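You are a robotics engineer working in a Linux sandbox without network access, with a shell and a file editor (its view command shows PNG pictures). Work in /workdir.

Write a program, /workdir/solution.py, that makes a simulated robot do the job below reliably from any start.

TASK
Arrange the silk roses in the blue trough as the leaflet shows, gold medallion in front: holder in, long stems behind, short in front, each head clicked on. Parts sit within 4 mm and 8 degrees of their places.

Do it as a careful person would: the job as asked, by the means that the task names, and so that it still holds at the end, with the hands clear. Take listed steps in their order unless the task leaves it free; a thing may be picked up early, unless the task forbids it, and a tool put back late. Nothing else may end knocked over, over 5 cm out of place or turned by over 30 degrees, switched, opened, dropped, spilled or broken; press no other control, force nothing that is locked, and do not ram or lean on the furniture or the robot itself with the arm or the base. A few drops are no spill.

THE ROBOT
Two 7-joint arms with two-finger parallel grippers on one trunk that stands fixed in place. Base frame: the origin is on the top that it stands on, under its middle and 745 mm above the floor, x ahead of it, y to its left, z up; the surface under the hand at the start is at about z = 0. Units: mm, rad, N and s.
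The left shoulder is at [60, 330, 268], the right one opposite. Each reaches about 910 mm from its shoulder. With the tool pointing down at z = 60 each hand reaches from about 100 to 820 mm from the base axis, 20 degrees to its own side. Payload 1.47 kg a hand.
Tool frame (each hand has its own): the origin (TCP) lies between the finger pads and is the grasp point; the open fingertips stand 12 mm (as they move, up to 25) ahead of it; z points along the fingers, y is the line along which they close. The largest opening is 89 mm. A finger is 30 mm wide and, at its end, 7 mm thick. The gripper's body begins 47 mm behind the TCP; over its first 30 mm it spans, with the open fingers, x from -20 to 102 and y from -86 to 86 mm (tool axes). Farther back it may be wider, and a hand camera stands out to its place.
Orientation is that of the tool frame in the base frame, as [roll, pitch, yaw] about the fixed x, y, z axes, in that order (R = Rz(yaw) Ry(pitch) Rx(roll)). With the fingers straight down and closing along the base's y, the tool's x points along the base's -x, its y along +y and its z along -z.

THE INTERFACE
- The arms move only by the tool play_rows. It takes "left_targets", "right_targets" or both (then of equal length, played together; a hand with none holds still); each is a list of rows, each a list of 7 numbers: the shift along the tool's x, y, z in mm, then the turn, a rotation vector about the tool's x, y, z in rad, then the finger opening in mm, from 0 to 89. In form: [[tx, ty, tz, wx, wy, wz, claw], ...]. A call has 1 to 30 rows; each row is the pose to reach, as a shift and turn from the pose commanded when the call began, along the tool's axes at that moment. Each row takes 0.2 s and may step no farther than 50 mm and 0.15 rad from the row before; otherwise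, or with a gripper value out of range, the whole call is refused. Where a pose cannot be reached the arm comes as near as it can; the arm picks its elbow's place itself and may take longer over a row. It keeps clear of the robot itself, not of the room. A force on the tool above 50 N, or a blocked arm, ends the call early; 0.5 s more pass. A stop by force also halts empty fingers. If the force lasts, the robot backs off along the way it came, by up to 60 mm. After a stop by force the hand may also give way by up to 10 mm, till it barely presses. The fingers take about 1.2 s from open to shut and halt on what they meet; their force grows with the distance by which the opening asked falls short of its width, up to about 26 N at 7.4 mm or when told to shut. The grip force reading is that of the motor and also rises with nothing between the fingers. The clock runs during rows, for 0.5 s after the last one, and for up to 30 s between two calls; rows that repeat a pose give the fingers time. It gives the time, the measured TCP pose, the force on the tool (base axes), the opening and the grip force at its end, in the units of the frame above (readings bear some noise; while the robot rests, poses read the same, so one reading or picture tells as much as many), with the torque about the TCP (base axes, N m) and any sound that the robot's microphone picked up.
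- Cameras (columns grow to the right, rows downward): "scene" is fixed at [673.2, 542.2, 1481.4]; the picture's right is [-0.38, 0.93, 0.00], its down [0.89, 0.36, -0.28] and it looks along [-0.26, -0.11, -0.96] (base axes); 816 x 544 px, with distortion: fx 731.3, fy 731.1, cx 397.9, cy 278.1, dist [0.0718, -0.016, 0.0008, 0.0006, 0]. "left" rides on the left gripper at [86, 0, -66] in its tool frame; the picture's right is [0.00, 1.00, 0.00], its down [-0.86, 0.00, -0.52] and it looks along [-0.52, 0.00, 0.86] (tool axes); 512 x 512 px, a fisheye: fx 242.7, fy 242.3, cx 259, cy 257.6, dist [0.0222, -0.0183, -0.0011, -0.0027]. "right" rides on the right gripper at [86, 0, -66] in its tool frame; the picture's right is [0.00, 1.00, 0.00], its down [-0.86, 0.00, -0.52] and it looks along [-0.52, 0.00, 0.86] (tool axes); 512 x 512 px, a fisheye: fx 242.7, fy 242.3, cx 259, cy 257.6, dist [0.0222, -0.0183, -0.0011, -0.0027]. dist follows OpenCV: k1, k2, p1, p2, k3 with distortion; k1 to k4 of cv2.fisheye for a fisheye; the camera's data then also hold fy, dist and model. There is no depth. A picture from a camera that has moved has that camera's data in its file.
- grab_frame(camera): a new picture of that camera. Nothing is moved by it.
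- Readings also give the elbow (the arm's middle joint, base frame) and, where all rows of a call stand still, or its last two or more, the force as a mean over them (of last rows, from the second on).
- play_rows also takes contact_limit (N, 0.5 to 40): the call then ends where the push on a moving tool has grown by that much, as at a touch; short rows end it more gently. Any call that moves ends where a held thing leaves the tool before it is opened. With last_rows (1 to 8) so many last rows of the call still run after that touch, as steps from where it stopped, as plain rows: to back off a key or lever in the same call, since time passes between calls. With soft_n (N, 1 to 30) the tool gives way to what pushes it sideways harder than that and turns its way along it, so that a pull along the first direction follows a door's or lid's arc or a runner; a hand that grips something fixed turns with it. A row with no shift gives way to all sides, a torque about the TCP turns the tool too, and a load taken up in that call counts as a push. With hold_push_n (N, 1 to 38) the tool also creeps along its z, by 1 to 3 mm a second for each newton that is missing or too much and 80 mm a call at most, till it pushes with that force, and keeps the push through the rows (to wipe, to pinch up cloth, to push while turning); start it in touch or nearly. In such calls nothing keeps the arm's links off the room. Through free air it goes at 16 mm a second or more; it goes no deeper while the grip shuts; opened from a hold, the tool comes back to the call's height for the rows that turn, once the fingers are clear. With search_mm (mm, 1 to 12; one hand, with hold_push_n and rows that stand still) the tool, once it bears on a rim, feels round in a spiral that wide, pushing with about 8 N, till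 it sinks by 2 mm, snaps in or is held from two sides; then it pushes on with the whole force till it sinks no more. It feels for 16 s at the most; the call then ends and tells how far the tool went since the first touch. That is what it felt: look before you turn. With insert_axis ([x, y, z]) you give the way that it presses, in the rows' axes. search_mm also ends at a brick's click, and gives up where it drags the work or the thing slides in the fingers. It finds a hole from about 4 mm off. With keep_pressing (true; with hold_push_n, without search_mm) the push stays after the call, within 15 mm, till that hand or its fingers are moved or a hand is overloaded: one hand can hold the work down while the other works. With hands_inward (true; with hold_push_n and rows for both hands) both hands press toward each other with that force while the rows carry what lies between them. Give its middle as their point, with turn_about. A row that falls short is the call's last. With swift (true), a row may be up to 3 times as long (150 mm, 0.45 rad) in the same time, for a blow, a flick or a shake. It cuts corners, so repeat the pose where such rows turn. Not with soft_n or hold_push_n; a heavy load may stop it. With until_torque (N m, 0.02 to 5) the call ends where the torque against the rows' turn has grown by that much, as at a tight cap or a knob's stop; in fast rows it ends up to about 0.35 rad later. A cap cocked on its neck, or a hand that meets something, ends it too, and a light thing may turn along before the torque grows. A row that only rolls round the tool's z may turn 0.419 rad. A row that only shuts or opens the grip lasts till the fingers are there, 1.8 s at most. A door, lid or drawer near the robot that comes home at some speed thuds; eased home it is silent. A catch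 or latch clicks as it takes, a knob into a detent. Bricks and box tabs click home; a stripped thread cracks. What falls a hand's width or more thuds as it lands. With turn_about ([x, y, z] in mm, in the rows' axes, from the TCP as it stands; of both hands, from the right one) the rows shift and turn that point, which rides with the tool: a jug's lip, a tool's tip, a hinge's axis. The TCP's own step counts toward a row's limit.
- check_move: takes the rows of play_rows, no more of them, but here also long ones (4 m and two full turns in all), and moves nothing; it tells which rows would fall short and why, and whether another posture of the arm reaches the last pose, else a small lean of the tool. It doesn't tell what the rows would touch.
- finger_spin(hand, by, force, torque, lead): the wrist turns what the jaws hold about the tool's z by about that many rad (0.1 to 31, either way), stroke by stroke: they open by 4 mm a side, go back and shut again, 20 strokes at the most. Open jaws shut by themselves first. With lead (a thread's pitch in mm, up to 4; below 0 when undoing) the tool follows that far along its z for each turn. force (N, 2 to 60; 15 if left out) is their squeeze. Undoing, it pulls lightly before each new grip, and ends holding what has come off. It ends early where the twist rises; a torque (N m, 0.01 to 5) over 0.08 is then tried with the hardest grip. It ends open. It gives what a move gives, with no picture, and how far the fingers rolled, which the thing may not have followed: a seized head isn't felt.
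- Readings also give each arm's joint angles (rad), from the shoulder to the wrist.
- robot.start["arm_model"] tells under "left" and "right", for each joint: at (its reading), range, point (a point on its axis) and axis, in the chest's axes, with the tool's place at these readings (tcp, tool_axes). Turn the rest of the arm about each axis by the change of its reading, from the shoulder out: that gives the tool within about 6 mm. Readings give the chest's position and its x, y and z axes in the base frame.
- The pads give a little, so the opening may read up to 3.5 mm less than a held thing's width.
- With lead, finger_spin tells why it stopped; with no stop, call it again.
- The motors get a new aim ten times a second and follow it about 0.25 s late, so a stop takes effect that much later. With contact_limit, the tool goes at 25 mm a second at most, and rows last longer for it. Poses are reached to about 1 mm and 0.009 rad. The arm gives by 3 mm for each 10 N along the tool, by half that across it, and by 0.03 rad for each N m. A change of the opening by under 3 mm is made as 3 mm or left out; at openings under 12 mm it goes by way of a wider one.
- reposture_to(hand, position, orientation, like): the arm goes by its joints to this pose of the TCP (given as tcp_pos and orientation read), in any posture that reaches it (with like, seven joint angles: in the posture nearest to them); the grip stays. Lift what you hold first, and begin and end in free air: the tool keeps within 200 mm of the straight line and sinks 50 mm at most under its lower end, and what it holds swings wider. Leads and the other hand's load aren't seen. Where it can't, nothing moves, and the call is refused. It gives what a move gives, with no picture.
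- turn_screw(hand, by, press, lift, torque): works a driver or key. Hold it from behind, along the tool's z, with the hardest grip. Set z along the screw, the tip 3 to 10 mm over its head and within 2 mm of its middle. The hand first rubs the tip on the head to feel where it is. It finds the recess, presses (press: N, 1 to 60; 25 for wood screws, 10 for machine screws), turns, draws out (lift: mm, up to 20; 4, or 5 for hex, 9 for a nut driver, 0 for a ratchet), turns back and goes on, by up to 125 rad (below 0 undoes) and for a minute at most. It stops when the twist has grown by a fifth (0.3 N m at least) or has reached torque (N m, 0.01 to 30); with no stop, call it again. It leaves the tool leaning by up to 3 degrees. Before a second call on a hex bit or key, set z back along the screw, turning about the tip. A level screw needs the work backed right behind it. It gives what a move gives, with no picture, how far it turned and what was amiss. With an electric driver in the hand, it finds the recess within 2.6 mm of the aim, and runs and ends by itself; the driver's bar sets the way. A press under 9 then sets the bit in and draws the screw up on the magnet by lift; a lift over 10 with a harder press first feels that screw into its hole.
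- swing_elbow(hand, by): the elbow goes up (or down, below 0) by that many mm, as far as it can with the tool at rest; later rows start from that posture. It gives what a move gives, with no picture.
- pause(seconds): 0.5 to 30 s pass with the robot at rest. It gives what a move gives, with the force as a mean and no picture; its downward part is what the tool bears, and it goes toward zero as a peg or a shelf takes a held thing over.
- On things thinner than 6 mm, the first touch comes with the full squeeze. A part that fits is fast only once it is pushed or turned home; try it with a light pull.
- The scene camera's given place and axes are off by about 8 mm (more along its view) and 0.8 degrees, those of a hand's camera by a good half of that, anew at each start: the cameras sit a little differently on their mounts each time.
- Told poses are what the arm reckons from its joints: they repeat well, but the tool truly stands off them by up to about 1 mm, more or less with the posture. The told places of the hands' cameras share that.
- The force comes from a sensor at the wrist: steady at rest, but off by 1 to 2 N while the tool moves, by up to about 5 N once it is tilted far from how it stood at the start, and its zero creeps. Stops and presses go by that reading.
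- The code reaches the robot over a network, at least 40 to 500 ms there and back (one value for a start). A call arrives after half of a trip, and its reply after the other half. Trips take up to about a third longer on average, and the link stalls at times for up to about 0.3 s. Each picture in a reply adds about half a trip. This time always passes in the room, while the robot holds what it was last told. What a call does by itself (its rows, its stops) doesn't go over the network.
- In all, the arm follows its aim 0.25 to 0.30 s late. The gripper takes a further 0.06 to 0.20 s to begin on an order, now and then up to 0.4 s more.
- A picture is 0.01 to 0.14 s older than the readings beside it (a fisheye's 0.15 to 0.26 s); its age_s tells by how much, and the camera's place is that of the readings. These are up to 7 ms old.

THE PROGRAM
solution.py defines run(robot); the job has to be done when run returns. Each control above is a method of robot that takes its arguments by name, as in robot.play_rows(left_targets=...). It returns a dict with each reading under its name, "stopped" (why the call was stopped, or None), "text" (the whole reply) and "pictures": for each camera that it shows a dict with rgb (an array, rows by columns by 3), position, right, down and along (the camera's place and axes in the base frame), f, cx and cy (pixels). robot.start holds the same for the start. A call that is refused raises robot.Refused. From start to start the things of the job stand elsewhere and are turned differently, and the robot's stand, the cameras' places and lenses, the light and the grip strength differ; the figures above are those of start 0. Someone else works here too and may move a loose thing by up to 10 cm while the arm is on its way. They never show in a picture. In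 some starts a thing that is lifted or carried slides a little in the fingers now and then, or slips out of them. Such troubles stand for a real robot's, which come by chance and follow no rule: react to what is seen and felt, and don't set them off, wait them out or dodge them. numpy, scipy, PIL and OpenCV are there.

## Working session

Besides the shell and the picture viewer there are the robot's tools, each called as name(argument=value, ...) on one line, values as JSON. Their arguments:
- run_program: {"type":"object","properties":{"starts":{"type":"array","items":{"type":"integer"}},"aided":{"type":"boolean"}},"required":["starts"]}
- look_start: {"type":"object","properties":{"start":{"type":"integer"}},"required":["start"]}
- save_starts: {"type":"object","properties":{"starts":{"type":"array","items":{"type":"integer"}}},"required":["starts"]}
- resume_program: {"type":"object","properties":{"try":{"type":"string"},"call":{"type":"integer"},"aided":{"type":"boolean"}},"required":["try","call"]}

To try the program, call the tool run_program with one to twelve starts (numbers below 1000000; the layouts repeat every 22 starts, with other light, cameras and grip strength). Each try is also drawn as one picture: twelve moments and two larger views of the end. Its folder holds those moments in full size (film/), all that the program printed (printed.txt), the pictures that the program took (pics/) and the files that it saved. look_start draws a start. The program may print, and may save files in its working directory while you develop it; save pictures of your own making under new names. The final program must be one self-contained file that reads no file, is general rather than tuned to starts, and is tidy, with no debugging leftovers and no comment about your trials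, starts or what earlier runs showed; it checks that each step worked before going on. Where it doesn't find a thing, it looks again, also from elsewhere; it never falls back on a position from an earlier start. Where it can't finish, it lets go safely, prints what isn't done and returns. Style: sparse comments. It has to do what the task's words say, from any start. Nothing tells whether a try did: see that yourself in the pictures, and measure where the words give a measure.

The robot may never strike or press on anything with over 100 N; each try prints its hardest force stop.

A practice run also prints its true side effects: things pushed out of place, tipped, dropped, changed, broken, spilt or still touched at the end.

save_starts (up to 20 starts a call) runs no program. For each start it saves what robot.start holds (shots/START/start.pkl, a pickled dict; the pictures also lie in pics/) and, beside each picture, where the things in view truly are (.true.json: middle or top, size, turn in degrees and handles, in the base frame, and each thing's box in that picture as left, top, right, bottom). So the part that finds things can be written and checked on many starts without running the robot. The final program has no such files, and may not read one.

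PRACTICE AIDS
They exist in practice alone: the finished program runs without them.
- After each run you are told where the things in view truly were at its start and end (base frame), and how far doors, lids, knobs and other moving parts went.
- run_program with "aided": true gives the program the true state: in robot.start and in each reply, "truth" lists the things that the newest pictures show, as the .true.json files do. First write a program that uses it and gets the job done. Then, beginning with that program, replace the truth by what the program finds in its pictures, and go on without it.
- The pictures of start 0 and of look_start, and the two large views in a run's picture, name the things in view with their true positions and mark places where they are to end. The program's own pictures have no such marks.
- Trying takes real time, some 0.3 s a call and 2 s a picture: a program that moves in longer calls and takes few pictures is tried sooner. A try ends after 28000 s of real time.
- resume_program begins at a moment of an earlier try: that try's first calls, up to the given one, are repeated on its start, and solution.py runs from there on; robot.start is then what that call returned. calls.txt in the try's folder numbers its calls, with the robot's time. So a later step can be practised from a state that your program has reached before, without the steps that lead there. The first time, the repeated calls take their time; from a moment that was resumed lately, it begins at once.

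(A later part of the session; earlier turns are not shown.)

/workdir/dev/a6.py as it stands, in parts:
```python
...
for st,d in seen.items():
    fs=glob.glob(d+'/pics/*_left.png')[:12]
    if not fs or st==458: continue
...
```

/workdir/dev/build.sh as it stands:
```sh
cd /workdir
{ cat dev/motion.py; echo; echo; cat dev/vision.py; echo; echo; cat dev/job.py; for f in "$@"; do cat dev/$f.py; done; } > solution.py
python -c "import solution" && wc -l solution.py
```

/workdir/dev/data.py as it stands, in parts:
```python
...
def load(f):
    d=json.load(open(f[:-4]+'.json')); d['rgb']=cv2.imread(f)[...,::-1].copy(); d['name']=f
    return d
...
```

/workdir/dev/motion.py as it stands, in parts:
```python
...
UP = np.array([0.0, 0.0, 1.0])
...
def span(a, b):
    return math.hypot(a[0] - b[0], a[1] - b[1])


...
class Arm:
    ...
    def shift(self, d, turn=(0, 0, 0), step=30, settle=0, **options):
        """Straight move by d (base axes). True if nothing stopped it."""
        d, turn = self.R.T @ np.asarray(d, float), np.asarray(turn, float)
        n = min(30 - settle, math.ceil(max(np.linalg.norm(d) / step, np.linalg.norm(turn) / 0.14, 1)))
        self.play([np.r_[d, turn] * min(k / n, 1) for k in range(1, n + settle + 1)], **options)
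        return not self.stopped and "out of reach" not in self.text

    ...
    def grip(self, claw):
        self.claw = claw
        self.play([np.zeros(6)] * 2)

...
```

run_program(starts=[2211,2212,2213,2214,2215,2216,2217,2218,2219,2220,2221])

```text
start 2211: the program ran to its end; ended at 1339 s after 747 calls; force stops 0; side effects: none; picture: runs/090_start2211/film.png
truly, at the start (base frame, mm): blue flower trough middle [263.0, 199.0, 47.0], turned -61.0 degrees; green stem holder middle [418.0, 238.0, 43.0], turned 91.0 degrees; long rose stem middle [254.0, -95.0, 73.0], turned -179.0 degrees; long rose stem middle [253.0, -20.0, 73.0], turned -179.0 degrees; long rose stem middle [252.0, 55.0, 73.0], turned -179.0 degrees; short rose stem middle [384.0, -92.0, 56.0], turned -179.0 degrees; short rose stem middle [383.0, -17.0, 56.0], turned -179.0 degrees; short rose stem middle [382.0, 58.0, 56.0], turned -179.0 degrees; white silk rose middle [373.0, 495.0, 42.0], turned 91.0 degrees; red silk rose middle [255.0, 410.0, 42.0], turned 91.0 degrees; white silk rose middle [252.0, 574.0, 42.0], turned 91.0 degrees; pink silk rose middle [375.0, 413.0, 42.0], turned 91.0 degrees; yellow silk rose middle [372.0, 577.0, 42.0], turned 91.0 degrees; pink silk rose middle [253.0, 492.0, 42.0], turned 91.0 degrees; brown work board middle [318.0, 237.0, 16.0], turned 91.0 degrees
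truly, at the end (base frame, mm): blue flower trough middle [263.0, 198.0, 47.0], turned -61.0 degrees; green stem holder middle [263.0, 198.0, 70.0], turned 118.0 degrees; long rose stem middle [257.0, 270.0, 108.0], turned -62.0 degrees; long rose stem middle [318.0, 153.0, 108.0], turned -63.0 degrees; long rose stem middle [288.0, 212.0, 108.0], turned -62.0 degrees; short rose stem middle [269.0, 127.0, 91.0], turned -59.0 degrees; white silk rose middle [257.0, 270.0, 185.0], turned -64.0 degrees; red silk rose middle [288.0, 212.0, 185.0], turned -61.0 degrees; white silk rose middle [318.0, 153.0, 185.0], turned 132.0 degrees; pink silk rose middle [207.0, 243.0, 150.0], turned -63.0 degrees; yellow silk rose middle [238.0, 185.0, 150.0], turned -62.0 degrees; pink silk rose middle [269.0, 127.0, 150.0], turned -60.0 degrees; brown work board middle [318.0, 237.0, 16.0], turned 91.0 degrees
white head: it slipped out of the fingers (white)

start 2212: the program ran to its end; ended at 773 s after 491 calls; force stops 0; side effects: none; picture: runs/090_start2212/film.png
truly, at the start (base frame, mm): blue flower trough middle [305.0, 280.0, 47.0], turned 90.0 degrees; green stem holder middle [450.0, 279.0, 43.0], turned 90.0 degrees; long rose stem middle [278.0, -50.0, 73.0], turned 180.0 degrees; long rose stem middle [279.0, 25.0, 73.0], turned 180.0 degrees; long rose stem middle [279.0, 100.0, 73.0], turned 180.0 degrees; short rose stem middle [408.0, -51.0, 56.0], turned 180.0 degrees; short rose stem middle [409.0, 24.0, 56.0], turned 180.0 degrees; short rose stem middle [409.0, 99.0, 56.0], turned 180.0 degrees; white silk rose middle [412.0, 536.0, 42.0], turned 90.0 degrees; red silk rose middle [291.0, 455.0, 42.0], turned 90.0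 degrees; white silk rose middle [292.0, 619.0, 42.0], turned 90.0 degrees; pink silk rose middle [411.0, 454.0, 42.0], turned 90.0 degrees; yellow silk rose middle [412.0, 618.0, 42.0], turned 90.0 degrees; pink silk rose middle [292.0, 537.0, 42.0], turned 90.0 degrees; rose leaflet middle [59.0, 650.0, 133.0], turned 88.0 degrees; brown work board middle [350.0, 279.0, 16.0], turned 90.0 degrees
truly, at the end (base frame, mm): blue flower trough middle [305.0, 280.0, 47.0], turned 90.0 degrees; green stem holder middle [305.0, 280.0, 70.0], turned 90.0 degrees; long rose stem middle [276.0, 214.0, 108.0], turned 90.0 degrees; long rose stem middle [278.0, 346.0, 108.0], turned 90.0 degrees; long rose stem middle [277.0, 279.0, 108.0], turned 89.0 degrees; short rose stem middle [333.0, 214.0, 91.0], turned 89.0 degrees; short rose stem middle [334.0, 345.0, 91.0], turned 91.0 degrees; short rose stem middle [333.0, 280.0, 91.0], turned 90.0 degrees; white silk rose middle [276.0, 214.0, 185.0], turned 91.0 degrees; red silk rose middle [277.0, 279.0, 185.0], turned 89.0 degrees; white silk rose middle [278.0, 346.0, 185.0], turned 90.0 degrees; pink silk rose middle [333.0, 214.0, 150.0], turned 90.0 degrees; yellow silk rose middle [333.0, 280.0, 150.0], turned 90.0 degrees; pink silk rose middle [334.0, 345.0, 150.0], turned 90.0 degrees; brown work board middle [350.0, 279.0, 16.0], turned 90.0 degrees

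start 2213: the program ran to its end; ended at 794 s after 423 calls; force stops 0; side effects: none; picture: runs/090_start2213/film.png
truly, at the start (base frame, mm): blue flower trough middle [305.0, 249.0, 47.0], turned 86.0 degrees; green stem holder middle [449.0, 241.0, 43.0], turned 86.0 degrees; long rose stem middle [259.0, -78.0, 73.0], turned 176.0 degrees; long rose stem middle [264.0, -3.0, 73.0], turned 176.0 degrees; long rose stem middle [268.0, 71.0, 73.0], turned 176.0 degrees; short rose stem middle [389.0, -86.0, 56.0], turned 176.0 degrees; short rose stem middle [394.0, -11.0, 56.0], turned 176.0 degrees; short rose stem middle [398.0, 63.0, 56.0], turned 176.0 degrees; white silk rose middle [425.0, 500.0, 42.0], turned 86.0 degrees; red silk rose middle [300.0, 425.0, 42.0], turned 86.0 degrees; white silk rose middle [310.0, 589.0, 42.0], turned 86.0 degrees; pink silk rose middle [420.0, 418.0, 42.0], turned 86.0 degrees; yellow silk rose middle [430.0, 581.0, 42.0], turned 86.0 degrees; pink silk rose middle [305.0, 507.0, 42.0], turned 86.0 degrees; brown work board middle [349.0, 247.0, 16.0], turned 86.0 degrees
truly, at the end (base frame, mm): blue flower trough middle [305.0, 249.0, 47.0], turned 86.0 degrees; green stem holder middle [304.0, 250.0, 70.0], turned 86.0 degrees; long rose stem middle [272.0, 186.0, 108.0], turned 88.0 degrees; long rose stem middle [281.0, 318.0, 108.0], turned 87.0 degrees; long rose stem middle [276.0, 252.0, 108.0], turned 87.0 degrees; short rose stem middle [328.0, 182.0, 91.0], turned 87.0 degrees; short rose stem middle [335.0, 314.0, 91.0], turned 87.0 degrees; short rose stem middle [332.0, 248.0, 91.0], turned 87.0 degrees; white silk rose middle [272.0, 186.0, 185.0], turned 86.0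 degrees; red silk rose middle [276.0, 252.0, 185.0], turned 86.0 degrees; white silk rose middle [281.0, 318.0, 185.0], turned 86.0 degrees; pink silk rose middle [328.0, 182.0, 150.0], turned 85.0 degrees; yellow silk rose middle [332.0, 248.0, 150.0], turned 86.0 degrees; pink silk rose middle [335.0, 314.0, 150.0], turned 85.0 degrees; brown work board middle [349.0, 247.0, 16.0], turned 86.0 degrees

start 2214: the program ran to its end; ended at 971 s after 529 calls; force stops 0; side effects: none; picture: runs/090_start2214/film.png
truly, at the start (base frame, mm): blue flower trough middle [311.0, 327.0, 47.0], turned 91.0 degrees; green stem holder middle [456.0, 330.0, 43.0], turned 91.0 degrees; long rose stem middle [281.0, -21.0, 22.0], turned 55.0 degrees; long rose stem middle [291.0, 72.0, 73.0], turned -179.0 degrees; long rose stem middle [289.0, 147.0, 73.0], turned -179.0 degrees; short rose stem middle [422.0, -1.0, 56.0], turned -179.0 degrees; short rose stem middle [421.0, 74.0, 56.0], turned -179.0 degrees; short rose stem middle [419.0, 149.0, 56.0], turned -179.0 degrees; white silk rose middle [411.0, 586.0, 42.0], turned 91.0 degrees; red silk rose middle [292.0, 502.0, 42.0], turned 91.0 degrees; white silk rose middle [289.0, 666.0, 42.0], turned 91.0 degrees; pink silk rose middle [412.0, 504.0, 42.0], turned 91.0 degrees; yellow silk rose middle [409.0, 668.0, 42.0], turned 91.0 degrees; pink silk rose middle [291.0, 584.0, 42.0], turned 91.0 degrees; brown work board middle [356.0, 328.0, 16.0], turned 91.0 degrees
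truly, at the end (base frame, mm): blue flower trough middle [311.0, 327.0, 47.0], turned 91.0 degrees; green stem holder middle [311.0, 327.0, 70.0], turned 91.0 degrees; long rose stem middle [285.0, 261.0, 108.0], turned -89.0 degrees; long rose stem middle [281.0, 393.0, 108.0], turned 91.0 degrees; long rose stem middle [284.0, 327.0, 108.0], turned 92.0 degrees; short rose stem middle [340.0, 262.0, 91.0], turned 90.0 degrees; short rose stem middle [338.0, 394.0, 91.0], turned 91.0 degrees; short rose stem middle [339.0, 328.0, 91.0], turned 90.0 degrees; white silk rose middle [285.0, 261.0, 185.0], turned 89.0 degrees; red silk rose middle [284.0, 327.0, 185.0], turned 91.0 degrees; white silk rose middle [281.0, 393.0, 185.0], turned 90.0 degrees; pink silk rose middle [340.0, 262.0, 150.0], turned 91.0 degrees; yellow silk rose middle [339.0, 328.0, 150.0], turned 91.0 degrees; pink silk rose middle [338.0, 394.0, 150.0], turned 91.0 degrees; brown work board middle [356.0, 328.0, 16.0], turned 91.0 degrees

start 2215: the program ran to its end; ended at 736 s after 447 calls; force stops 0; side effects: none; picture: runs/090_start2215/film.png
truly, at the start (base frame, mm): blue flower trough middle [287.0, 340.0, 47.0], turned -102.0 degrees; green stem holder middle [439.0, 308.0, 43.0], turned 87.0 degrees; long rose stem middle [251.0, -11.0, 73.0], turned 177.0 degrees; long rose stem middle [255.0, 64.0, 73.0], turned 177.0 degrees; long rose stem middle [259.0, 138.0, 73.0], turned 177.0 degrees; short rose stem middle [381.0, -19.0, 56.0], turned 177.0 degrees; short rose stem middle [385.0, 56.0, 56.0], turned 177.0 degrees; short rose stem middle [389.0, 131.0, 56.0], turned 177.0 degrees; white silk rose middle [414.0, 567.0, 42.0], turned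 87.0 degrees; red silk rose middle [290.0, 492.0, 42.0], turned 87.0 degrees; white silk rose middle [299.0, 656.0, 42.0], turned 87.0 degrees; pink silk rose middle [409.0, 485.0, 42.0], turned 87.0 degrees; yellow silk rose middle [419.0, 649.0, 42.0], turned 87.0 degrees; pink silk rose middle [294.0, 574.0, 42.0], turned 87.0 degrees; rose leaflet middle [33.0, 667.0, 133.0], turned 91.0 degrees; brown work board middle [340.0, 314.0, 16.0], turned 87.0 degrees
truly, at the end (base frame, mm): blue flower trough middle [287.0, 340.0, 47.0], turned -102.0 degrees; green stem holder middle [287.0, 340.0, 70.0], turned 78.0 degrees; long rose stem middle [329.0, 399.0, 108.0], turned -102.0 degrees; long rose stem middle [300.0, 270.0, 108.0], turned -103.0 degrees; long rose stem middle [314.0, 335.0, 108.0], turned -103.0 degrees; short rose stem middle [274.0, 410.0, 91.0], turned -103.0 degrees; short rose stem middle [245.0, 282.0, 91.0], turned -102.0 degrees; short rose stem middle [260.0, 346.0, 91.0], turned -104.0 degrees; white silk rose middle [329.0, 399.0, 185.0], turned -101.0 degrees; red silk rose middle [314.0, 335.0, 185.0], turned -103.0 degrees; white silk rose middle [300.0, 270.0, 185.0], turned -103.0 degrees; pink silk rose middle [274.0, 410.0, 150.0], turned -104.0 degrees; yellow silk rose middle [260.0, 346.0, 150.0], turned -103.0 degrees; pink silk rose middle [245.0, 282.0, 150.0], turned -103.0 degrees; brown work board middle [340.0, 314.0, 16.0], turned 87.0 degrees

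start 2216: the program ran to its end; ended at 918 s after 628 calls; force stops 0; side effects: rose stem3 on the floor; picture: runs/090_start2216/film.png
truly, at the start (base frame, mm): blue flower trough middle [299.0, 312.0, 47.0], turned 90.0 degrees; green stem holder middle [444.0, 312.0, 43.0], turned 90.0 degrees; long rose stem middle [276.0, -18.0, 73.0], turned -180.0 degrees; long rose stem middle [276.0, 57.0, 73.0], turned -180.0 degrees; long rose stem middle [275.0, 132.0, 73.0], turned -180.0 degrees; short rose stem middle [471.0, -80.0, 11.0], turned 58.0 degrees; short rose stem middle [406.0, 57.0, 56.0], turned -180.0 degrees; short rose stem middle [405.0, 132.0, 56.0], turned -180.0 degrees; white silk rose middle [403.0, 569.0, 42.0], turned 90.0 degrees; red silk rose middle [284.0, 487.0, 42.0], turned 90.0 degrees; white silk rose middle [283.0, 651.0, 42.0], turned 90.0 degrees; pink silk rose middle [404.0, 487.0, 42.0], turned 90.0 degrees; yellow silk rose middle [403.0, 651.0, 42.0], turned 90.0 degrees; pink silk rose middle [283.0, 569.0, 42.0], turned 90.0 degrees; brown work board middle [344.0, 312.0, 16.0], turned 90.0 degrees
truly, at the end (base frame, mm): blue flower trough middle [300.0, 312.0, 47.0], turned 90.0 degrees; green stem holder middle [298.0, 312.0, 70.0], turned 90.0 degrees; long rose stem middle [271.0, 245.0, 108.0], turned 90.0 degrees; long rose stem middle [270.0, 377.0, 108.0], turned 90.0 degrees; long rose stem middle [271.0, 312.0, 108.0], turned 90.0 degrees; short rose stem middle [1444.0, 237.0, -736.0], turned 103.0 degrees; short rose stem middle [327.0, 378.0, 91.0], turned 90.0 degrees; short rose stem middle [326.0, 313.0, 91.0], turned 91.0 degrees; white silk rose middle [270.0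, 377.0, 185.0], turned 89.0 degrees; red silk rose middle [271.0, 312.0, 185.0], turned 90.0 degrees; white silk rose middle [271.0, 245.0, 185.0], turned 89.0 degrees; pink silk rose middle [327.0, 378.0, 150.0], turned 89.0 degrees; yellow silk rose middle [326.0, 313.0, 150.0], turned 89.0 degrees; pink silk rose middle [283.0, 569.0, 42.0], turned 90.0 degrees; brown work board middle [345.0, 312.0, 16.0], turned 90.0 degrees
short stem: it slipped out of the fingers (short)
short stem: none is seen
short stem: none is seen
short stem: none is seen
short stem: none is seen
short stem: none is seen
short stem: none is seen
short stem: none is seen
short stem: none is seen
short stem: none is seen
not done: short stem in place 0
not done: pink head in place 0

start 2217: the program ran to its end; ended at 666 s after 441 calls; force stops 0; side effects: none; picture: runs/090_start2217/film.png
truly, at the start (base frame, mm): blue flower trough middle [307.0, 314.0, 47.0], turned 88.0 degrees; green stem holder middle [452.0, 310.0, 43.0], turned 88.0 degrees; long rose stem middle [271.0, -15.0, 73.0], turned 178.0 degrees; long rose stem middle [274.0, 60.0, 73.0], turned 178.0 degrees; long rose stem middle [276.0, 135.0, 73.0], turned 178.0 degrees; short rose stem middle [401.0, -19.0, 56.0], turned 178.0 degrees; short rose stem middle [404.0, 56.0, 56.0], turned 178.0 degrees; short rose stem middle [406.0, 131.0, 56.0], turned 178.0 degrees; white silk rose middle [420.0, 568.0, 42.0], turned 88.0 degrees; red silk rose middle [297.0, 490.0, 42.0], turned 88.0 degrees; white silk rose middle [302.0, 653.0, 42.0], turned 88.0 degrees; pink silk rose middle [417.0, 486.0, 42.0], turned 88.0 degrees; yellow silk rose middle [422.0, 650.0, 42.0], turned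 88.0 degrees; pink silk rose middle [300.0, 572.0, 42.0], turned 88.0 degrees; brown work board middle [352.0, 313.0, 16.0], turned 88.0 degrees
truly, at the end (base frame, mm): blue flower trough middle [307.0, 314.0, 47.0], turned 88.0 degrees; green stem holder middle [306.0, 315.0, 70.0], turned 88.0 degrees; long rose stem middle [276.0, 250.0, 108.0], turned 88.0 degrees; long rose stem middle [281.0, 381.0, 108.0], turned 88.0 degrees; long rose stem middle [279.0, 316.0, 108.0], turned 89.0 degrees; short rose stem middle [332.0, 248.0, 91.0], turned 88.0 degrees; short rose stem middle [336.0, 380.0, 91.0], turned 88.0 degrees; short rose stem middle [335.0, 314.0, 91.0], turned 88.0 degrees; white silk rose middle [276.0, 250.0, 185.0], turned 87.0 degrees; red silk rose middle [279.0, 316.0, 185.0], turned 87.0 degrees; white silk rose middle [281.0, 381.0, 185.0], turned 88.0 degrees; pink silk rose middle [332.0, 248.0, 150.0], turned 87.0 degrees; yellow silk rose middle [335.0, 314.0, 150.0], turned 87.0 degrees; pink silk rose middle [336.0, 380.0, 150.0], turned 87.0 degrees; brown work board middle [352.0, 313.0, 16.0], turned 88.0 degrees

start 2218: the program ran to its end; ended at 769 s after 430 calls; force stops 0; side effects: none; picture: runs/090_start2218/film.png
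truly, at the start (base frame, mm): blue flower trough middle [351.0, 300.0, 47.0], turned 90.0 degrees; green stem holder middle [496.0, 300.0, 43.0], turned 90.0 degrees; long rose stem middle [327.0, -30.0, 73.0], turned -180.0 degrees; long rose stem middle [327.0, 45.0, 73.0], turned -180.0 degrees; long rose stem middle [327.0, 120.0, 73.0], turned -180.0 degrees; short rose stem middle [440.0, -48.0, 56.0], turned -15.0 degrees; short rose stem middle [457.0, 45.0, 56.0], turned -180.0 degrees; short rose stem middle [457.0, 120.0, 56.0], turned -180.0 degrees; white silk rose middle [456.0, 557.0, 42.0], turned 90.0 degrees; red silk rose middle [336.0, 475.0, 42.0], turned 90.0 degrees; white silk rose middle [336.0, 639.0, 42.0], turned 90.0 degrees; pink silk rose middle [456.0, 475.0, 42.0], turned 90.0 degrees; yellow silk rose middle [456.0, 639.0, 42.0], turned 90.0 degrees; pink silk rose middle [336.0, 557.0, 42.0], turned 90.0 degrees; brown work board middle [396.0, 300.0, 16.0], turned 90.0 degrees
truly, at the end (base frame, mm): blue flower trough middle [351.0, 300.0, 47.0], turned 90.0 degrees; green stem holder middle [350.0, 300.0, 70.0], turned 90.0 degrees; long rose stem middle [322.0, 234.0, 108.0], turned 89.0 degrees; long rose stem middle [322.0, 365.0, 108.0], turned 88.0 degrees; long rose stem middle [322.0, 300.0, 108.0], turned 88.0 degrees; short rose stem middle [377.0, 234.0, 91.0], turned 91.0 degrees; short rose stem middle [379.0, 366.0, 91.0], turned 89.0 degrees; short rose stem middle [379.0, 300.0, 91.0], turned 89.0 degrees; white silk rose middle [322.0, 234.0, 185.0], turned 89.0 degrees; red silk rose middle [322.0, 300.0, 185.0], turned 89.0 degrees; white silk rose middle [322.0, 365.0, 185.0], turned 89.0 degrees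; pink silk rose middle [377.0, 234.0, 150.0], turned 90.0 degrees; yellow silk rose middle [379.0, 300.0, 150.0], turned 89.0 degrees; pink silk rose middle [379.0, 366.0, 150.0], turned 89.0 degrees; brown work board middle [396.0, 300.0, 16.0], turned 90.0 degrees

start 2219: the program ran to its end; ended at 1005 s after 469 calls; force stops 0; side effects: none; picture: runs/090_start2219/film.png
truly, at the start (base frame, mm): blue flower trough middle [349.0, 191.0, 47.0], turned 87.0 degrees; green stem holder middle [494.0, 183.0, 43.0], turned 87.0 degrees; long rose stem middle [307.0, -137.0, 73.0], turned 177.0 degrees; long rose stem middle [311.0, -63.0, 73.0], turned 177.0 degrees; long rose stem middle [315.0, 12.0, 73.0], turned 177.0 degrees; short rose stem middle [437.0, -144.0, 56.0], turned 177.0 degrees; short rose stem middle [441.0, -69.0, 56.0], turned 177.0 degrees; short rose stem middle [445.0, 6.0, 56.0], turned 177.0 degrees; white silk rose middle [467.0, 442.0, 42.0], turned 87.0 degrees; red silk rose middle [343.0, 366.0, 42.0], turned 87.0 degrees; white silk rose middle [352.0, 530.0, 42.0], turned 87.0 degrees; pink silk rose middle [463.0, 360.0, 42.0], turned 87.0 degrees; yellow silk rose middle [472.0, 524.0, 42.0], turned 87.0 degrees; pink silk rose middle [348.0, 448.0, 42.0], turned 87.0 degrees; brown work board middle [394.0, 188.0, 16.0], turned 87.0 degrees
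truly, at the end (base frame, mm): blue flower trough middle [349.0, 191.0, 47.0], turned 87.0 degrees; green stem holder middle [350.0, 191.0, 70.0], turned 86.0 degrees; long rose stem middle [317.0, 127.0, 108.0], turned 88.0 degrees; long rose stem middle [327.0, 259.0, 108.0], turned 86.0 degrees; long rose stem middle [322.0, 192.0, 108.0], turned 86.0 degrees; short rose stem middle [373.0, 124.0, 91.0], turned 86.0 degrees; short rose stem middle [383.0, 254.0, 91.0], turned 86.0 degrees; short rose stem middle [378.0, 188.0, 91.0], turned 85.0 degrees; white silk rose middle [317.0, 127.0, 185.0], turned 87.0 degrees; red silk rose middle [322.0, 192.0, 185.0], turned 87.0 degrees; white silk rose middle [327.0, 259.0, 185.0], turned 86.0 degrees; pink silk rose middle [373.0, 124.0, 150.0], turned 86.0 degrees; yellow silk rose middle [378.0, 188.0, 150.0], turned 86.0 degrees; pink silk rose middle [383.0, 254.0, 150.0], turned 85.0 degrees; brown work board middle [394.0, 188.0, 16.0], turned 87.0 degrees

start 2220: the program ran to its end; ended at 861 s after 529 calls; force stops 0; side effects: none; picture: runs/090_start2220/film.png
truly, at the start (base frame, mm): blue flower trough middle [388.0, 239.0, 47.0], turned 46.0 degrees; green stem holder middle [492.0, 138.0, 43.0], turned 46.0 degrees; long rose stem middle [140.0, 21.0, 73.0], turned 136.0 degrees; long rose stem middle [192.0, 74.0, 73.0], turned 136.0 degrees; long rose stem middle [245.0, 128.0, 73.0], turned 136.0 degrees; short rose stem middle [233.0, -70.0, 56.0], turned 136.0 degrees; short rose stem middle [285.0, -16.0, 56.0], turned 136.0 degrees; short rose stem middle [338.0, 37.0, 56.0], turned 136.0 degrees; white silk rose middle [643.0, 349.0, 42.0], turned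 46.0 degrees; red silk rose middle [500.0, 375.0, 42.0], turned 46.0 degrees; white silk rose middle [615.0, 492.0, 42.0], turned 46.0 degrees; pink silk rose middle [586.0, 291.0, 42.0], turned 46.0 degrees; yellow silk rose middle [701.0, 408.0, 42.0], turned 46.0 degrees; pink silk rose middle [558.0, 433.0, 42.0], turned 46.0 degrees; rose leaflet middle [334.0, 631.0, 133.0], turned 56.0 degrees; brown work board middle [421.0, 208.0, 16.0], turned 46.0 degrees
truly, at the end (base frame, mm): blue flower trough middle [389.0, 239.0, 47.0], turned 46.0 degrees; green stem holder middle [389.0, 239.0, 70.0], turned 46.0 degrees; long rose stem middle [324.0, 210.0, 108.0], turned 49.0 degrees; long rose stem middle [415.0, 306.0, 108.0], turned 46.0 degrees; long rose stem middle [369.0, 259.0, 108.0], turned 46.0 degrees; short rose stem middle [365.0, 172.0, 91.0], turned 47.0 degrees; short rose stem middle [456.0, 268.0, 91.0], turned 46.0 degrees; short rose stem middle [410.0, 221.0, 91.0], turned 46.0 degrees; white silk rose middle [324.0, 210.0, 185.0], turned 45.0 degrees; red silk rose middle [369.0, 259.0, 185.0], turned 44.0 degrees; white silk rose middle [415.0, 306.0, 185.0], turned 45.0 degrees; pink silk rose middle [365.0, 172.0, 150.0], turned 45.0 degrees; yellow silk rose middle [410.0, 221.0, 150.0], turned 45.0 degrees; pink silk rose middle [456.0, 268.0, 150.0], turned 45.0 degrees; brown work board middle [421.0, 208.0, 16.0], turned 46.0 degrees; rose leaflet middle [334.0, 631.0, 133.0], turned 56.0 degrees

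start 2221: the program ran to its end; ended at 787 s after 531 calls; force stops 0; side effects: none; picture: runs/090_start2221/film.png
truly, at the start (base frame, mm): blue flower trough middle [319.0, 329.0, 47.0], turned 89.0 degrees; green stem holder middle [451.0, 352.0, 43.0], turned -88.0 degrees; long rose stem middle [286.0, 0.0, 73.0], turned 179.0 degrees; long rose stem middle [288.0, 75.0, 73.0], turned 179.0 degrees; long rose stem middle [289.0, 150.0, 73.0], turned 179.0 degrees; short rose stem middle [416.0, -3.0, 56.0], turned 179.0 degrees; short rose stem middle [418.0, 72.0, 56.0], turned 179.0 degrees; short rose stem middle [419.0, 147.0, 56.0], turned 179.0 degrees; white silk rose middle [429.0, 583.0, 42.0], turned 89.0 degrees; red silk rose middle [308.0, 504.0, 42.0], turned 89.0 degrees; white silk rose middle [311.0, 668.0, 42.0], turned 89.0 degrees; pink silk rose middle [428.0, 501.0, 42.0], turned 89.0 degrees; yellow silk rose middle [431.0, 665.0, 42.0], turned 89.0 degrees; pink silk rose middle [310.0, 586.0, 42.0], turned 89.0 degrees; brown work board middle [364.0, 328.0, 16.0], turned 89.0 degrees
truly, at the end (base frame, mm): blue flower trough middle [318.0, 329.0, 47.0], turned 89.0 degrees; green stem holder middle [318.0, 329.0, 70.0], turned -91.0 degrees; long rose stem middle [289.0, 264.0, 108.0], turned 90.0 degrees; long rose stem middle [291.0, 396.0, 108.0], turned 89.0 degrees; long rose stem middle [290.0, 330.0, 108.0], turned 90.0 degrees; short rose stem middle [344.0, 263.0, 91.0], turned 89.0 degrees; short rose stem middle [346.0, 395.0, 91.0], turned 89.0 degrees; short rose stem middle [345.0, 329.0, 91.0], turned 89.0 degrees; white silk rose middle [289.0, 264.0, 185.0], turned 88.0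 degrees; red silk rose middle [290.0, 330.0, 185.0], turned 87.0 degrees; white silk rose middle [291.0, 396.0, 185.0], turned 88.0 degrees; pink silk rose middle [344.0, 263.0, 150.0], turned 88.0 degrees; yellow silk rose middle [345.0, 329.0, 150.0], turned 89.0 degrees; pink silk rose middle [346.0, 395.0, 150.0], turned 88.0 degrees; brown work board middle [363.0, 328.0, 16.0], turned 89.0 degrees
```

```bash
cd /workdir; ls runs/090_start2216/film; awk 'NR>=205 && NR<=290' runs/090_start2216/calls.txt | tr '\n' ';'; echo; ls runs/090_start2216/pics | grep left.png | tr '\n' ' ' | sed 's/_left.png//g'
```

```text
00_0s.png
01_42s.png
02_82s.png
03_106s.png
04_157s.png
05_219s.png
06_303s.png
07_416s.png
08_585s.png
09_685s.png
10_809s.png
11_918s.png
205 289.2 s play_rows;206 290.6 s play_rows;207 291.4 s play_rows;208 292.4 s play_rows;209 293.4 s play_rows;210 294.4 s play_rows;211 295.7 s play_rows;212 296.5 s play_rows;213 297.5 s play_rows;214 298.5 s play_rows;215 299.5 s play_rows;216 301.1 s play_rows;217 303.1 s play_rows;218 303.9 s play_rows;219 305.4 s play_rows;220 306.6 s play_rows;221 308.2 s reposture_to;222 308.3 s grab_frame;223 309.4 s play_rows;224 312.3 s reposture_to;225 313.3 s play_rows;226 313.4 s grab_frame;227 314.9 s reposture_to;228 319.0 s play_rows;229 319.1 s grab_frame;230 320.4 s play_rows;231 322.2 s play_rows;232 323.9 s play_rows;233 325.4 s play_rows;234 327.3 s play_rows;235 329.1 s reposture_to;236 331.0 s reposture_to;237 331.1 s grab_frame;238 335.5 s play_rows;239 335.6 s grab_frame;240 336.5 s play_rows;241 336.6 s grab_frame;242 338.3 s play_rows;243 339.3 s play_rows;244 340.3 s play_rows;245 342.5 s play_rows;246 344.7 s play_rows;247 345.7 s play_rows;248 347.1 s play_rows;249 348.5 s play_rows;250 350.2 s reposture_to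;251 350.3 s grab_frame;252 352.2 s reposture_to;253 356.4 s play_rows;254 358.4 s play_rows;255 359.7 s play_rows;256 361.1 s play_rows;257 362.5 s play_rows;258 364.2 s reposture_to;259 364.2 s grab_frame;260 365.6 s play_rows;261 368.8 s reposture_to;262 369.8 s play_rows;263 369.9 s grab_frame;264 371.4 s reposture_to;265 375.4 s play_rows;266 375.5 s grab_frame;267 376.7 s play_rows;268 378.6 s play_rows;269 380.2 s play_rows;270 381.8 s play_rows;271 383.6 s play_rows;272 385.7 s reposture_to;273 387.9 s reposture_to;274 387.9 s grab_frame;275 392.5 s play_rows;276 392.6 s grab_frame;277 393.5 s play_rows;278 393.6 s grab_frame;279 395.4 s play_rows;280 396.4 s play_rows;281 397.4 s play_rows;282 398.8 s play_rows;283 399.6 s play_rows;284 400.6 s play_rows;285 401.6 s play_rows;286 403.4 s play_rows;287 405.4 s play_rows;288 406.2 s play_rows;289 407.7 s play_rows;290 409.1 s play_rows;
000 007 009 012 019 021 023 026 028 030 033 035 037 040 042 045 049 051 055 059 066 070 072 086 089 092 095 098 100 102 105 107 109 113 116 125 127 129 156 161 164 173 175 186 191 194 203 206 208 256 260 263 272 274 276 287 296 300 304 312 314 316 331 342 347 351 369 371 373 375 377 379 382 384 386 388 390 393 395 398 400 402 404 406 408 411 413 415 418 420 422 424 427 429 431 433 435 437 443 448 453 458 463 467 469 471 474 476 478 480 483 485 487 489 491 493 496 498 501 503 505 507 509 512 514 516 518 520 522 526 532 537 542 547 551 553 555 557 559 561 563 568 570 577 586 591 593 600 608 613 615 621 629 633 635 643 653 657 659 666 676 680 682 
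```

View /workdir/runs/090_start2216/film.png

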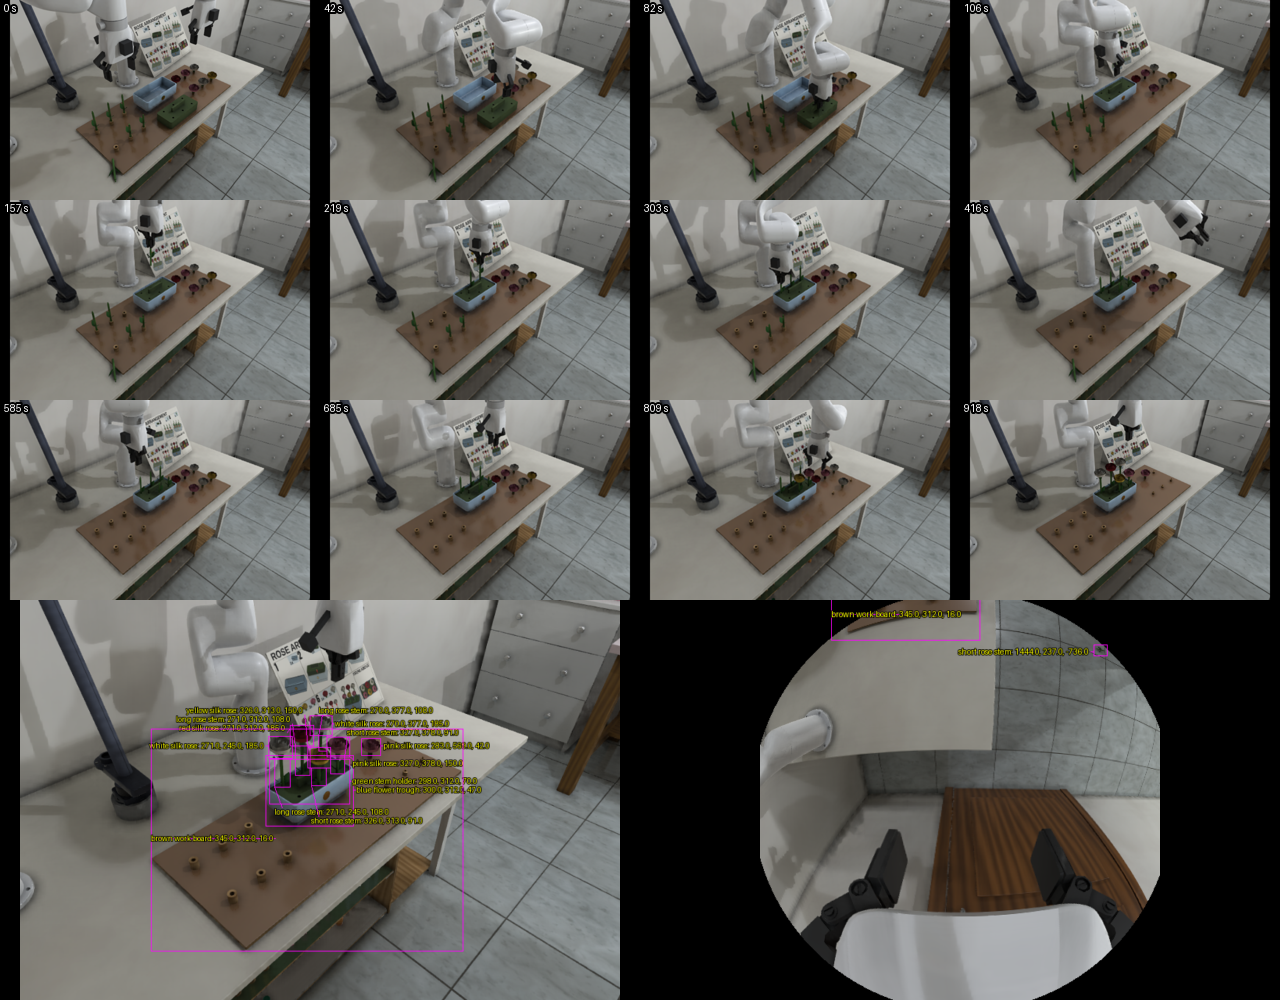

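```bash
cd /workdir; awk 'NR>=291 && NR<=345' runs/090_start2216/calls.txt | tr '\n' ';'; echo; python - <<'E'
from PIL import Image
import json,numpy as np
N=('342','347','351','369','371','373')
ims=[Image.open(f'runs/090_start2216/pics/{x}_left.png') for x in N]
for x in N:
    d=json.load(open(f'runs/090_start2216/pics/{x}_left.json')); print(x,np.round(d['position']),np.round(d['along'],2),{k:v for k,v in d.items() if 'time' in k})
W=Image.new('RGB',(512*3,1024))
for k,i in enumerate(ims): W.paste(i,(512*(k%3),512*(k//3)))
W.save('/tmp/m.png')
E
```

```text
291 410.4 s reposture_to;292 410.5 s grab_frame;293 412.0 s play_rows;294 413.0 s play_rows;295 414.7 s reposture_to;296 416.4 s reposture_to;297 418.0 s reposture_to;298 419.6 s reposture_to;299 421.2 s reposture_to;300 423.0 s reposture_to;301 430.2 s play_rows;302 430.3 s grab_frame;303 432.3 s play_rows;304 435.5 s reposture_to;305 442.8 s play_rows;306 442.9 s grab_frame;307 444.9 s play_rows;308 450.5 s reposture_to;309 457.7 s play_rows;310 457.8 s grab_frame;311 461.3 s play_rows;312 464.3 s reposture_to;313 464.4 s check_move;314 472.8 s play_rows;315 474.7 s play_rows;316 477.7 s play_rows;317 479.3 s play_rows;318 480.9 s play_rows;319 483.7 s play_rows;320 484.9 s reposture_to;321 487.1 s play_rows;322 489.4 s reposture_to;323 491.9 s reposture_to;324 494.3 s reposture_to;325 497.9 s reposture_to;326 497.9 s grab_frame;327 499.5 s reposture_to;328 499.6 s grab_frame;329 502.2 s reposture_to;330 502.3 s grab_frame;331 503.9 s reposture_to;332 504.0 s grab_frame;333 506.2 s reposture_to;334 506.3 s grab_frame;335 509.4 s reposture_to;336 509.5 s grab_frame;337 514.0 s play_rows;338 514.9 s reposture_to;339 515.0 s grab_frame;340 516.4 s reposture_to;341 516.5 s grab_frame;342 518.7 s reposture_to;343 518.8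 s grab_frame;344 520.9 s reposture_to;345 521.0 s grab_frame;
342 [556. -83. 178.] [-0.52  0.02 -0.85] {}
347 [429.  -3. 178.] [ 0.24 -0.46 -0.86] {}
351 [ 424. -152.  178.] [ 0.27  0.44 -0.86] {}
369 [235. -26. 342.] [ 0.52  0.   -0.86] {}
371 [294. 111. 341.] [ 0.52 -0.   -0.85] {}
373 [233. 246. 341.] [ 0.52 -0.   -0.86] {}
```

View /tmp/m.png

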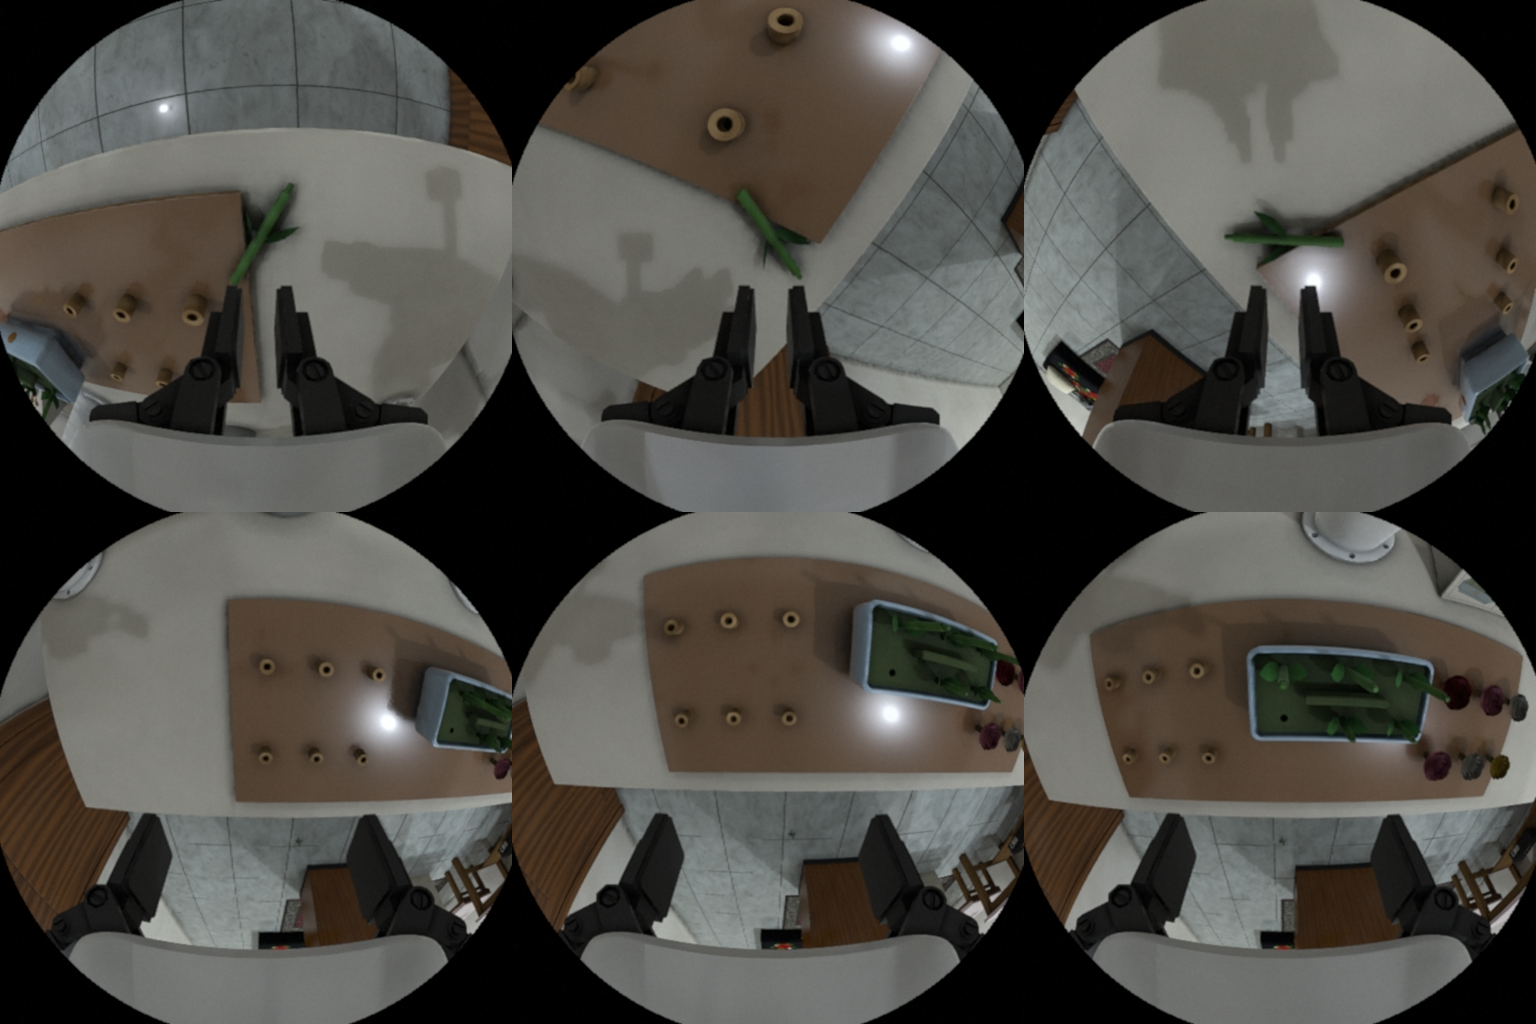

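```bash
cd /workdir; cat > solution.py <<'E'
def run(robot):
    print(robot.start['text'][:1100])
    for k in range(3):
        r = robot.grab_frame(camera='left' if k != 1 else 'scene')
        print(r['time_s'], r['left_finger_gap'], [(t['centre'], t.get('tilt'), t['yaw']) for t in r.get('truth', []) if 'short' in t['name']])
    robot.pause(seconds=2)
E
```

```text
(no output)
```

resume_program(try="090_start2216", call=319, aided=true)

```text
start 2216: the program crashed; ended at 484 s after 1 calls; force stops 0; side effects: rose stem3 on the floor; picture: runs/091_start2216/film.png
truly, at the start (base frame, mm): blue flower trough middle [299.0, 312.0, 47.0], turned 90.0 degrees; green stem holder middle [444.0, 312.0, 43.0], turned 90.0 degrees; long rose stem middle [276.0, -18.0, 73.0], turned -180.0 degrees; long rose stem middle [276.0, 57.0, 73.0], turned -180.0 degrees; long rose stem middle [275.0, 132.0, 73.0], turned -180.0 degrees; short rose stem middle [471.0, -80.0, 11.0], turned 58.0 degrees; short rose stem middle [406.0, 57.0, 56.0], turned -180.0 degrees; short rose stem middle [405.0, 132.0, 56.0], turned -180.0 degrees; white silk rose middle [403.0, 569.0, 42.0], turned 90.0 degrees; red silk rose middle [284.0, 487.0, 42.0], turned 90.0 degrees; white silk rose middle [283.0, 651.0, 42.0], turned 90.0 degrees; pink silk rose middle [404.0, 487.0, 42.0], turned 90.0 degrees; yellow silk rose middle [403.0, 651.0, 42.0], turned 90.0 degrees; pink silk rose middle [283.0, 569.0, 42.0], turned 90.0 degrees; brown work board middle [344.0, 312.0, 16.0], turned 90.0 degrees
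truly, at the end (base frame, mm): blue flower trough middle [300.0, 312.0, 47.0], turned 90.0 degrees; green stem holder middle [299.0, 311.0, 70.0], turned 90.0 degrees; long rose stem middle [271.0, 244.0, 108.0], turned 90.0 degrees; long rose stem middle [270.0, 377.0, 108.0], turned 90.0 degrees; long rose stem middle [270.0, 311.0, 108.0], turned 90.0 degrees; short rose stem middle [559.0, -50.0, 62.0], turned 170.0 degrees; short rose stem middle [326.0, 377.0, 91.0], turned 90.0 degrees; short rose stem middle [327.0, 310.0, 91.0], turned 91.0 degrees; white silk rose middle [403.0, 569.0, 42.0], turned 90.0 degrees; red silk rose middle [284.0, 487.0, 42.0], turned 90.0 degrees; white silk rose middle [283.0, 651.0, 42.0], turned 90.0 degrees; pink silk rose middle [404.0, 487.0, 42.0], turned 90.0 degrees; yellow silk rose middle [403.0, 651.0, 42.0], turned 90.0 degrees; pink silk rose middle [283.0, 569.0, 42.0], turned 90.0 degrees
time_s: 483.7
left_tcp_pos: [499.0, -97.2, 304.5]
left_orientation: [3.135, 0.003, -0.551]
left_ft_force: [-0.2, 0.2, -0.8]
left_moment: [0.0, -0.03, 0.03]
left_finger_gap: 6.4
left_gripper_force: 0.6
left_joint angles: [0.752, 0.515, 0.024, 1.124, -0.003, 1.506, 0.222]
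left_elbow: [198.1, 199.1, 497.1]
right_tcp_pos: [479.9, -380.0, 379.5]
right_orientation: [-3.14, -0.002, 1.574]
right_ft_force: [-0.3, -0.7, -0.4]
right_moment: [0.12, -0.04, 0.0]
right_finger_gap: 88.8
right_gripper_force: 0.0
right_joint angles: [0.272, -0.185, -0.344, 1.792, -0.061, 1.525, -1.639]
right_elbow: [60.1, -348.1, 565.1]
left joints allow a turn about the tool's z of: [3.491, -2.967]
chest position: [-0.1, -0.0, 268.1]
chest axes: [[1.0, 0.0, 0.0], [0.0, 1.0, 0.0], [0.0, 0.0, 1.0]]
Traceback (most recent call last):
  File "solution.py", line 5, in run
    print(r['time_s'], r['left_finger_gap'], [(t['centre'], t.get('tilt'), t['yaw']) for t in r.get('truth', []) if 'short' in t['name']])
          ~^^^^^^^^^^
KeyError: 'time_s'
```

resume_program(try="090_start2216", call=320, aided=true)

```text
start 2216: the program crashed; ended at 487 s after 1 calls; force stops 0; side effects: rose stem3 is still touched; picture: runs/092_start2216/film.png
truly, at the start (base frame, mm): blue flower trough middle [299.0, 312.0, 47.0], turned 90.0 degrees; green stem holder middle [444.0, 312.0, 43.0], turned 90.0 degrees; long rose stem middle [276.0, -18.0, 73.0], turned -180.0 degrees; long rose stem middle [276.0, 57.0, 73.0], turned -180.0 degrees; long rose stem middle [275.0, 132.0, 73.0], turned -180.0 degrees; short rose stem middle [471.0, -80.0, 11.0], turned 58.0 degrees; short rose stem middle [406.0, 57.0, 56.0], turned -180.0 degrees; short rose stem middle [405.0, 132.0, 56.0], turned -180.0 degrees; white silk rose middle [403.0, 569.0, 42.0], turned 90.0 degrees; red silk rose middle [284.0, 487.0, 42.0], turned 90.0 degrees; white silk rose middle [283.0, 651.0, 42.0], turned 90.0 degrees; pink silk rose middle [404.0, 487.0, 42.0],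 turned 90.0 degrees; yellow silk rose middle [403.0, 651.0, 42.0], turned 90.0 degrees; pink silk rose middle [283.0, 569.0, 42.0], turned 90.0 degrees; brown work board middle [344.0, 312.0, 16.0], turned 90.0 degrees
truly, at the end (base frame, mm): blue flower trough middle [300.0, 312.0, 47.0], turned 90.0 degrees; green stem holder middle [299.0, 311.0, 70.0], turned 90.0 degrees; long rose stem middle [271.0, 244.0, 108.0], turned 90.0 degrees; long rose stem middle [270.0, 377.0, 108.0], turned 90.0 degrees; long rose stem middle [270.0, 311.0, 108.0], turned 90.0 degrees; short rose stem middle [440.0, 312.0, 259.0], turned 1.0 degrees; short rose stem middle [326.0, 377.0, 91.0], turned 90.0 degrees; short rose stem middle [327.0, 310.0, 91.0], turned 91.0 degrees; white silk rose middle [403.0, 569.0, 42.0], turned 90.0 degrees; red silk rose middle [284.0, 487.0, 42.0], turned 90.0 degrees; white silk rose middle [283.0, 651.0, 42.0], turned 90.0 degrees; pink silk rose middle [404.0, 487.0, 42.0], turned 90.0 degrees; yellow silk rose middle [403.0, 651.0, 42.0], turned 90.0 degrees; pink silk rose middle [283.0, 569.0, 42.0], turned 90.0 degrees; brown work board middle [345.0, 312.0, 16.0], turned 90.0 degrees
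time_s: 486.9
left_tcp_pos: [439.9, 278.6, 274.9]
left_orientation: [3.133, 0.0, -1.563]
left_ft_force: [0.0, 0.1, -0.4]
left_moment: [0.01, 0.02, 0.03]
left_finger_gap: 8.0
left_gripper_force: 27.7
left_joint angles: [0.14, -0.311, -0.005, 2.22, -0.002, 1.239, -1.428]
left_elbow: [21.1, 336.1, 563.1]
right_tcp_pos: [479.9, -379.9, 379.5]
right_orientation: [-3.14, -0.002, 1.574]
right_ft_force: [-0.3, -0.7, -0.3]
right_moment: [0.12, -0.05, 0.0]
right_finger_gap: 88.8
right_gripper_force: 0.0
right_joint angles: [0.272, -0.185, -0.344, 1.791, -0.061, 1.525, -1.639]
right_elbow: [60.1, -348.1, 565.1]
chest position: [-0.1, -0.0, 268.1]
chest axes: [[1.0, 0.0001, 0.0], [-0.0001, 1.0, 0.0], [0.0, 0.0, 1.0]]
Traceback (most recent call last):
  File "solution.py", line 5, in run
    print(r['time_s'], r['left_finger_gap'], [(t['centre'], t.get('tilt'), t['yaw']) for t in r.get('truth', []) if 'short' in t['name']])
          ~^^^^^^^^^^
KeyError: 'time_s'
```

```bash
cd /workdir; sh dev/build.sh >/dev/null; cat >> solution.py <<'E'


def run(robot):
    np.set_printoptions(precision=1, suppress=True)
    arm = Arm(robot, 'left'); arm.claw = 16
    def show(tag):
        r = robot.grab_frame(camera='left')
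        for t in r.get('truth', []):
            if 'short' in t['name'] and span(t['centre'], arm.p) < 150:
                print(tag, 'tcp', arm.p, 'gap', arm.gap, 'F', arm.force, 'stem in tool', (np.array(t['centre']) - arm.p) @ arm.R, t['tilt'], t['yaw'], [l for l in arm.text.split('\n') if 'left_gripper' in l or 'stopped' in l or 'heard' in l])
    print(arm.R.round(2)); show('before'); arm.grip(0); show('gripped')
    arm.shift(25 * UP, step=6, contact_limit=5); show('25')
    arm.shift(250 * UP, step=25); show('up')
    for k in range(3):
        arm.shift(-100 * UP, step=25); arm.shift(100 * UP, step=25); show('shake')
E
```

```text
(no output)
```

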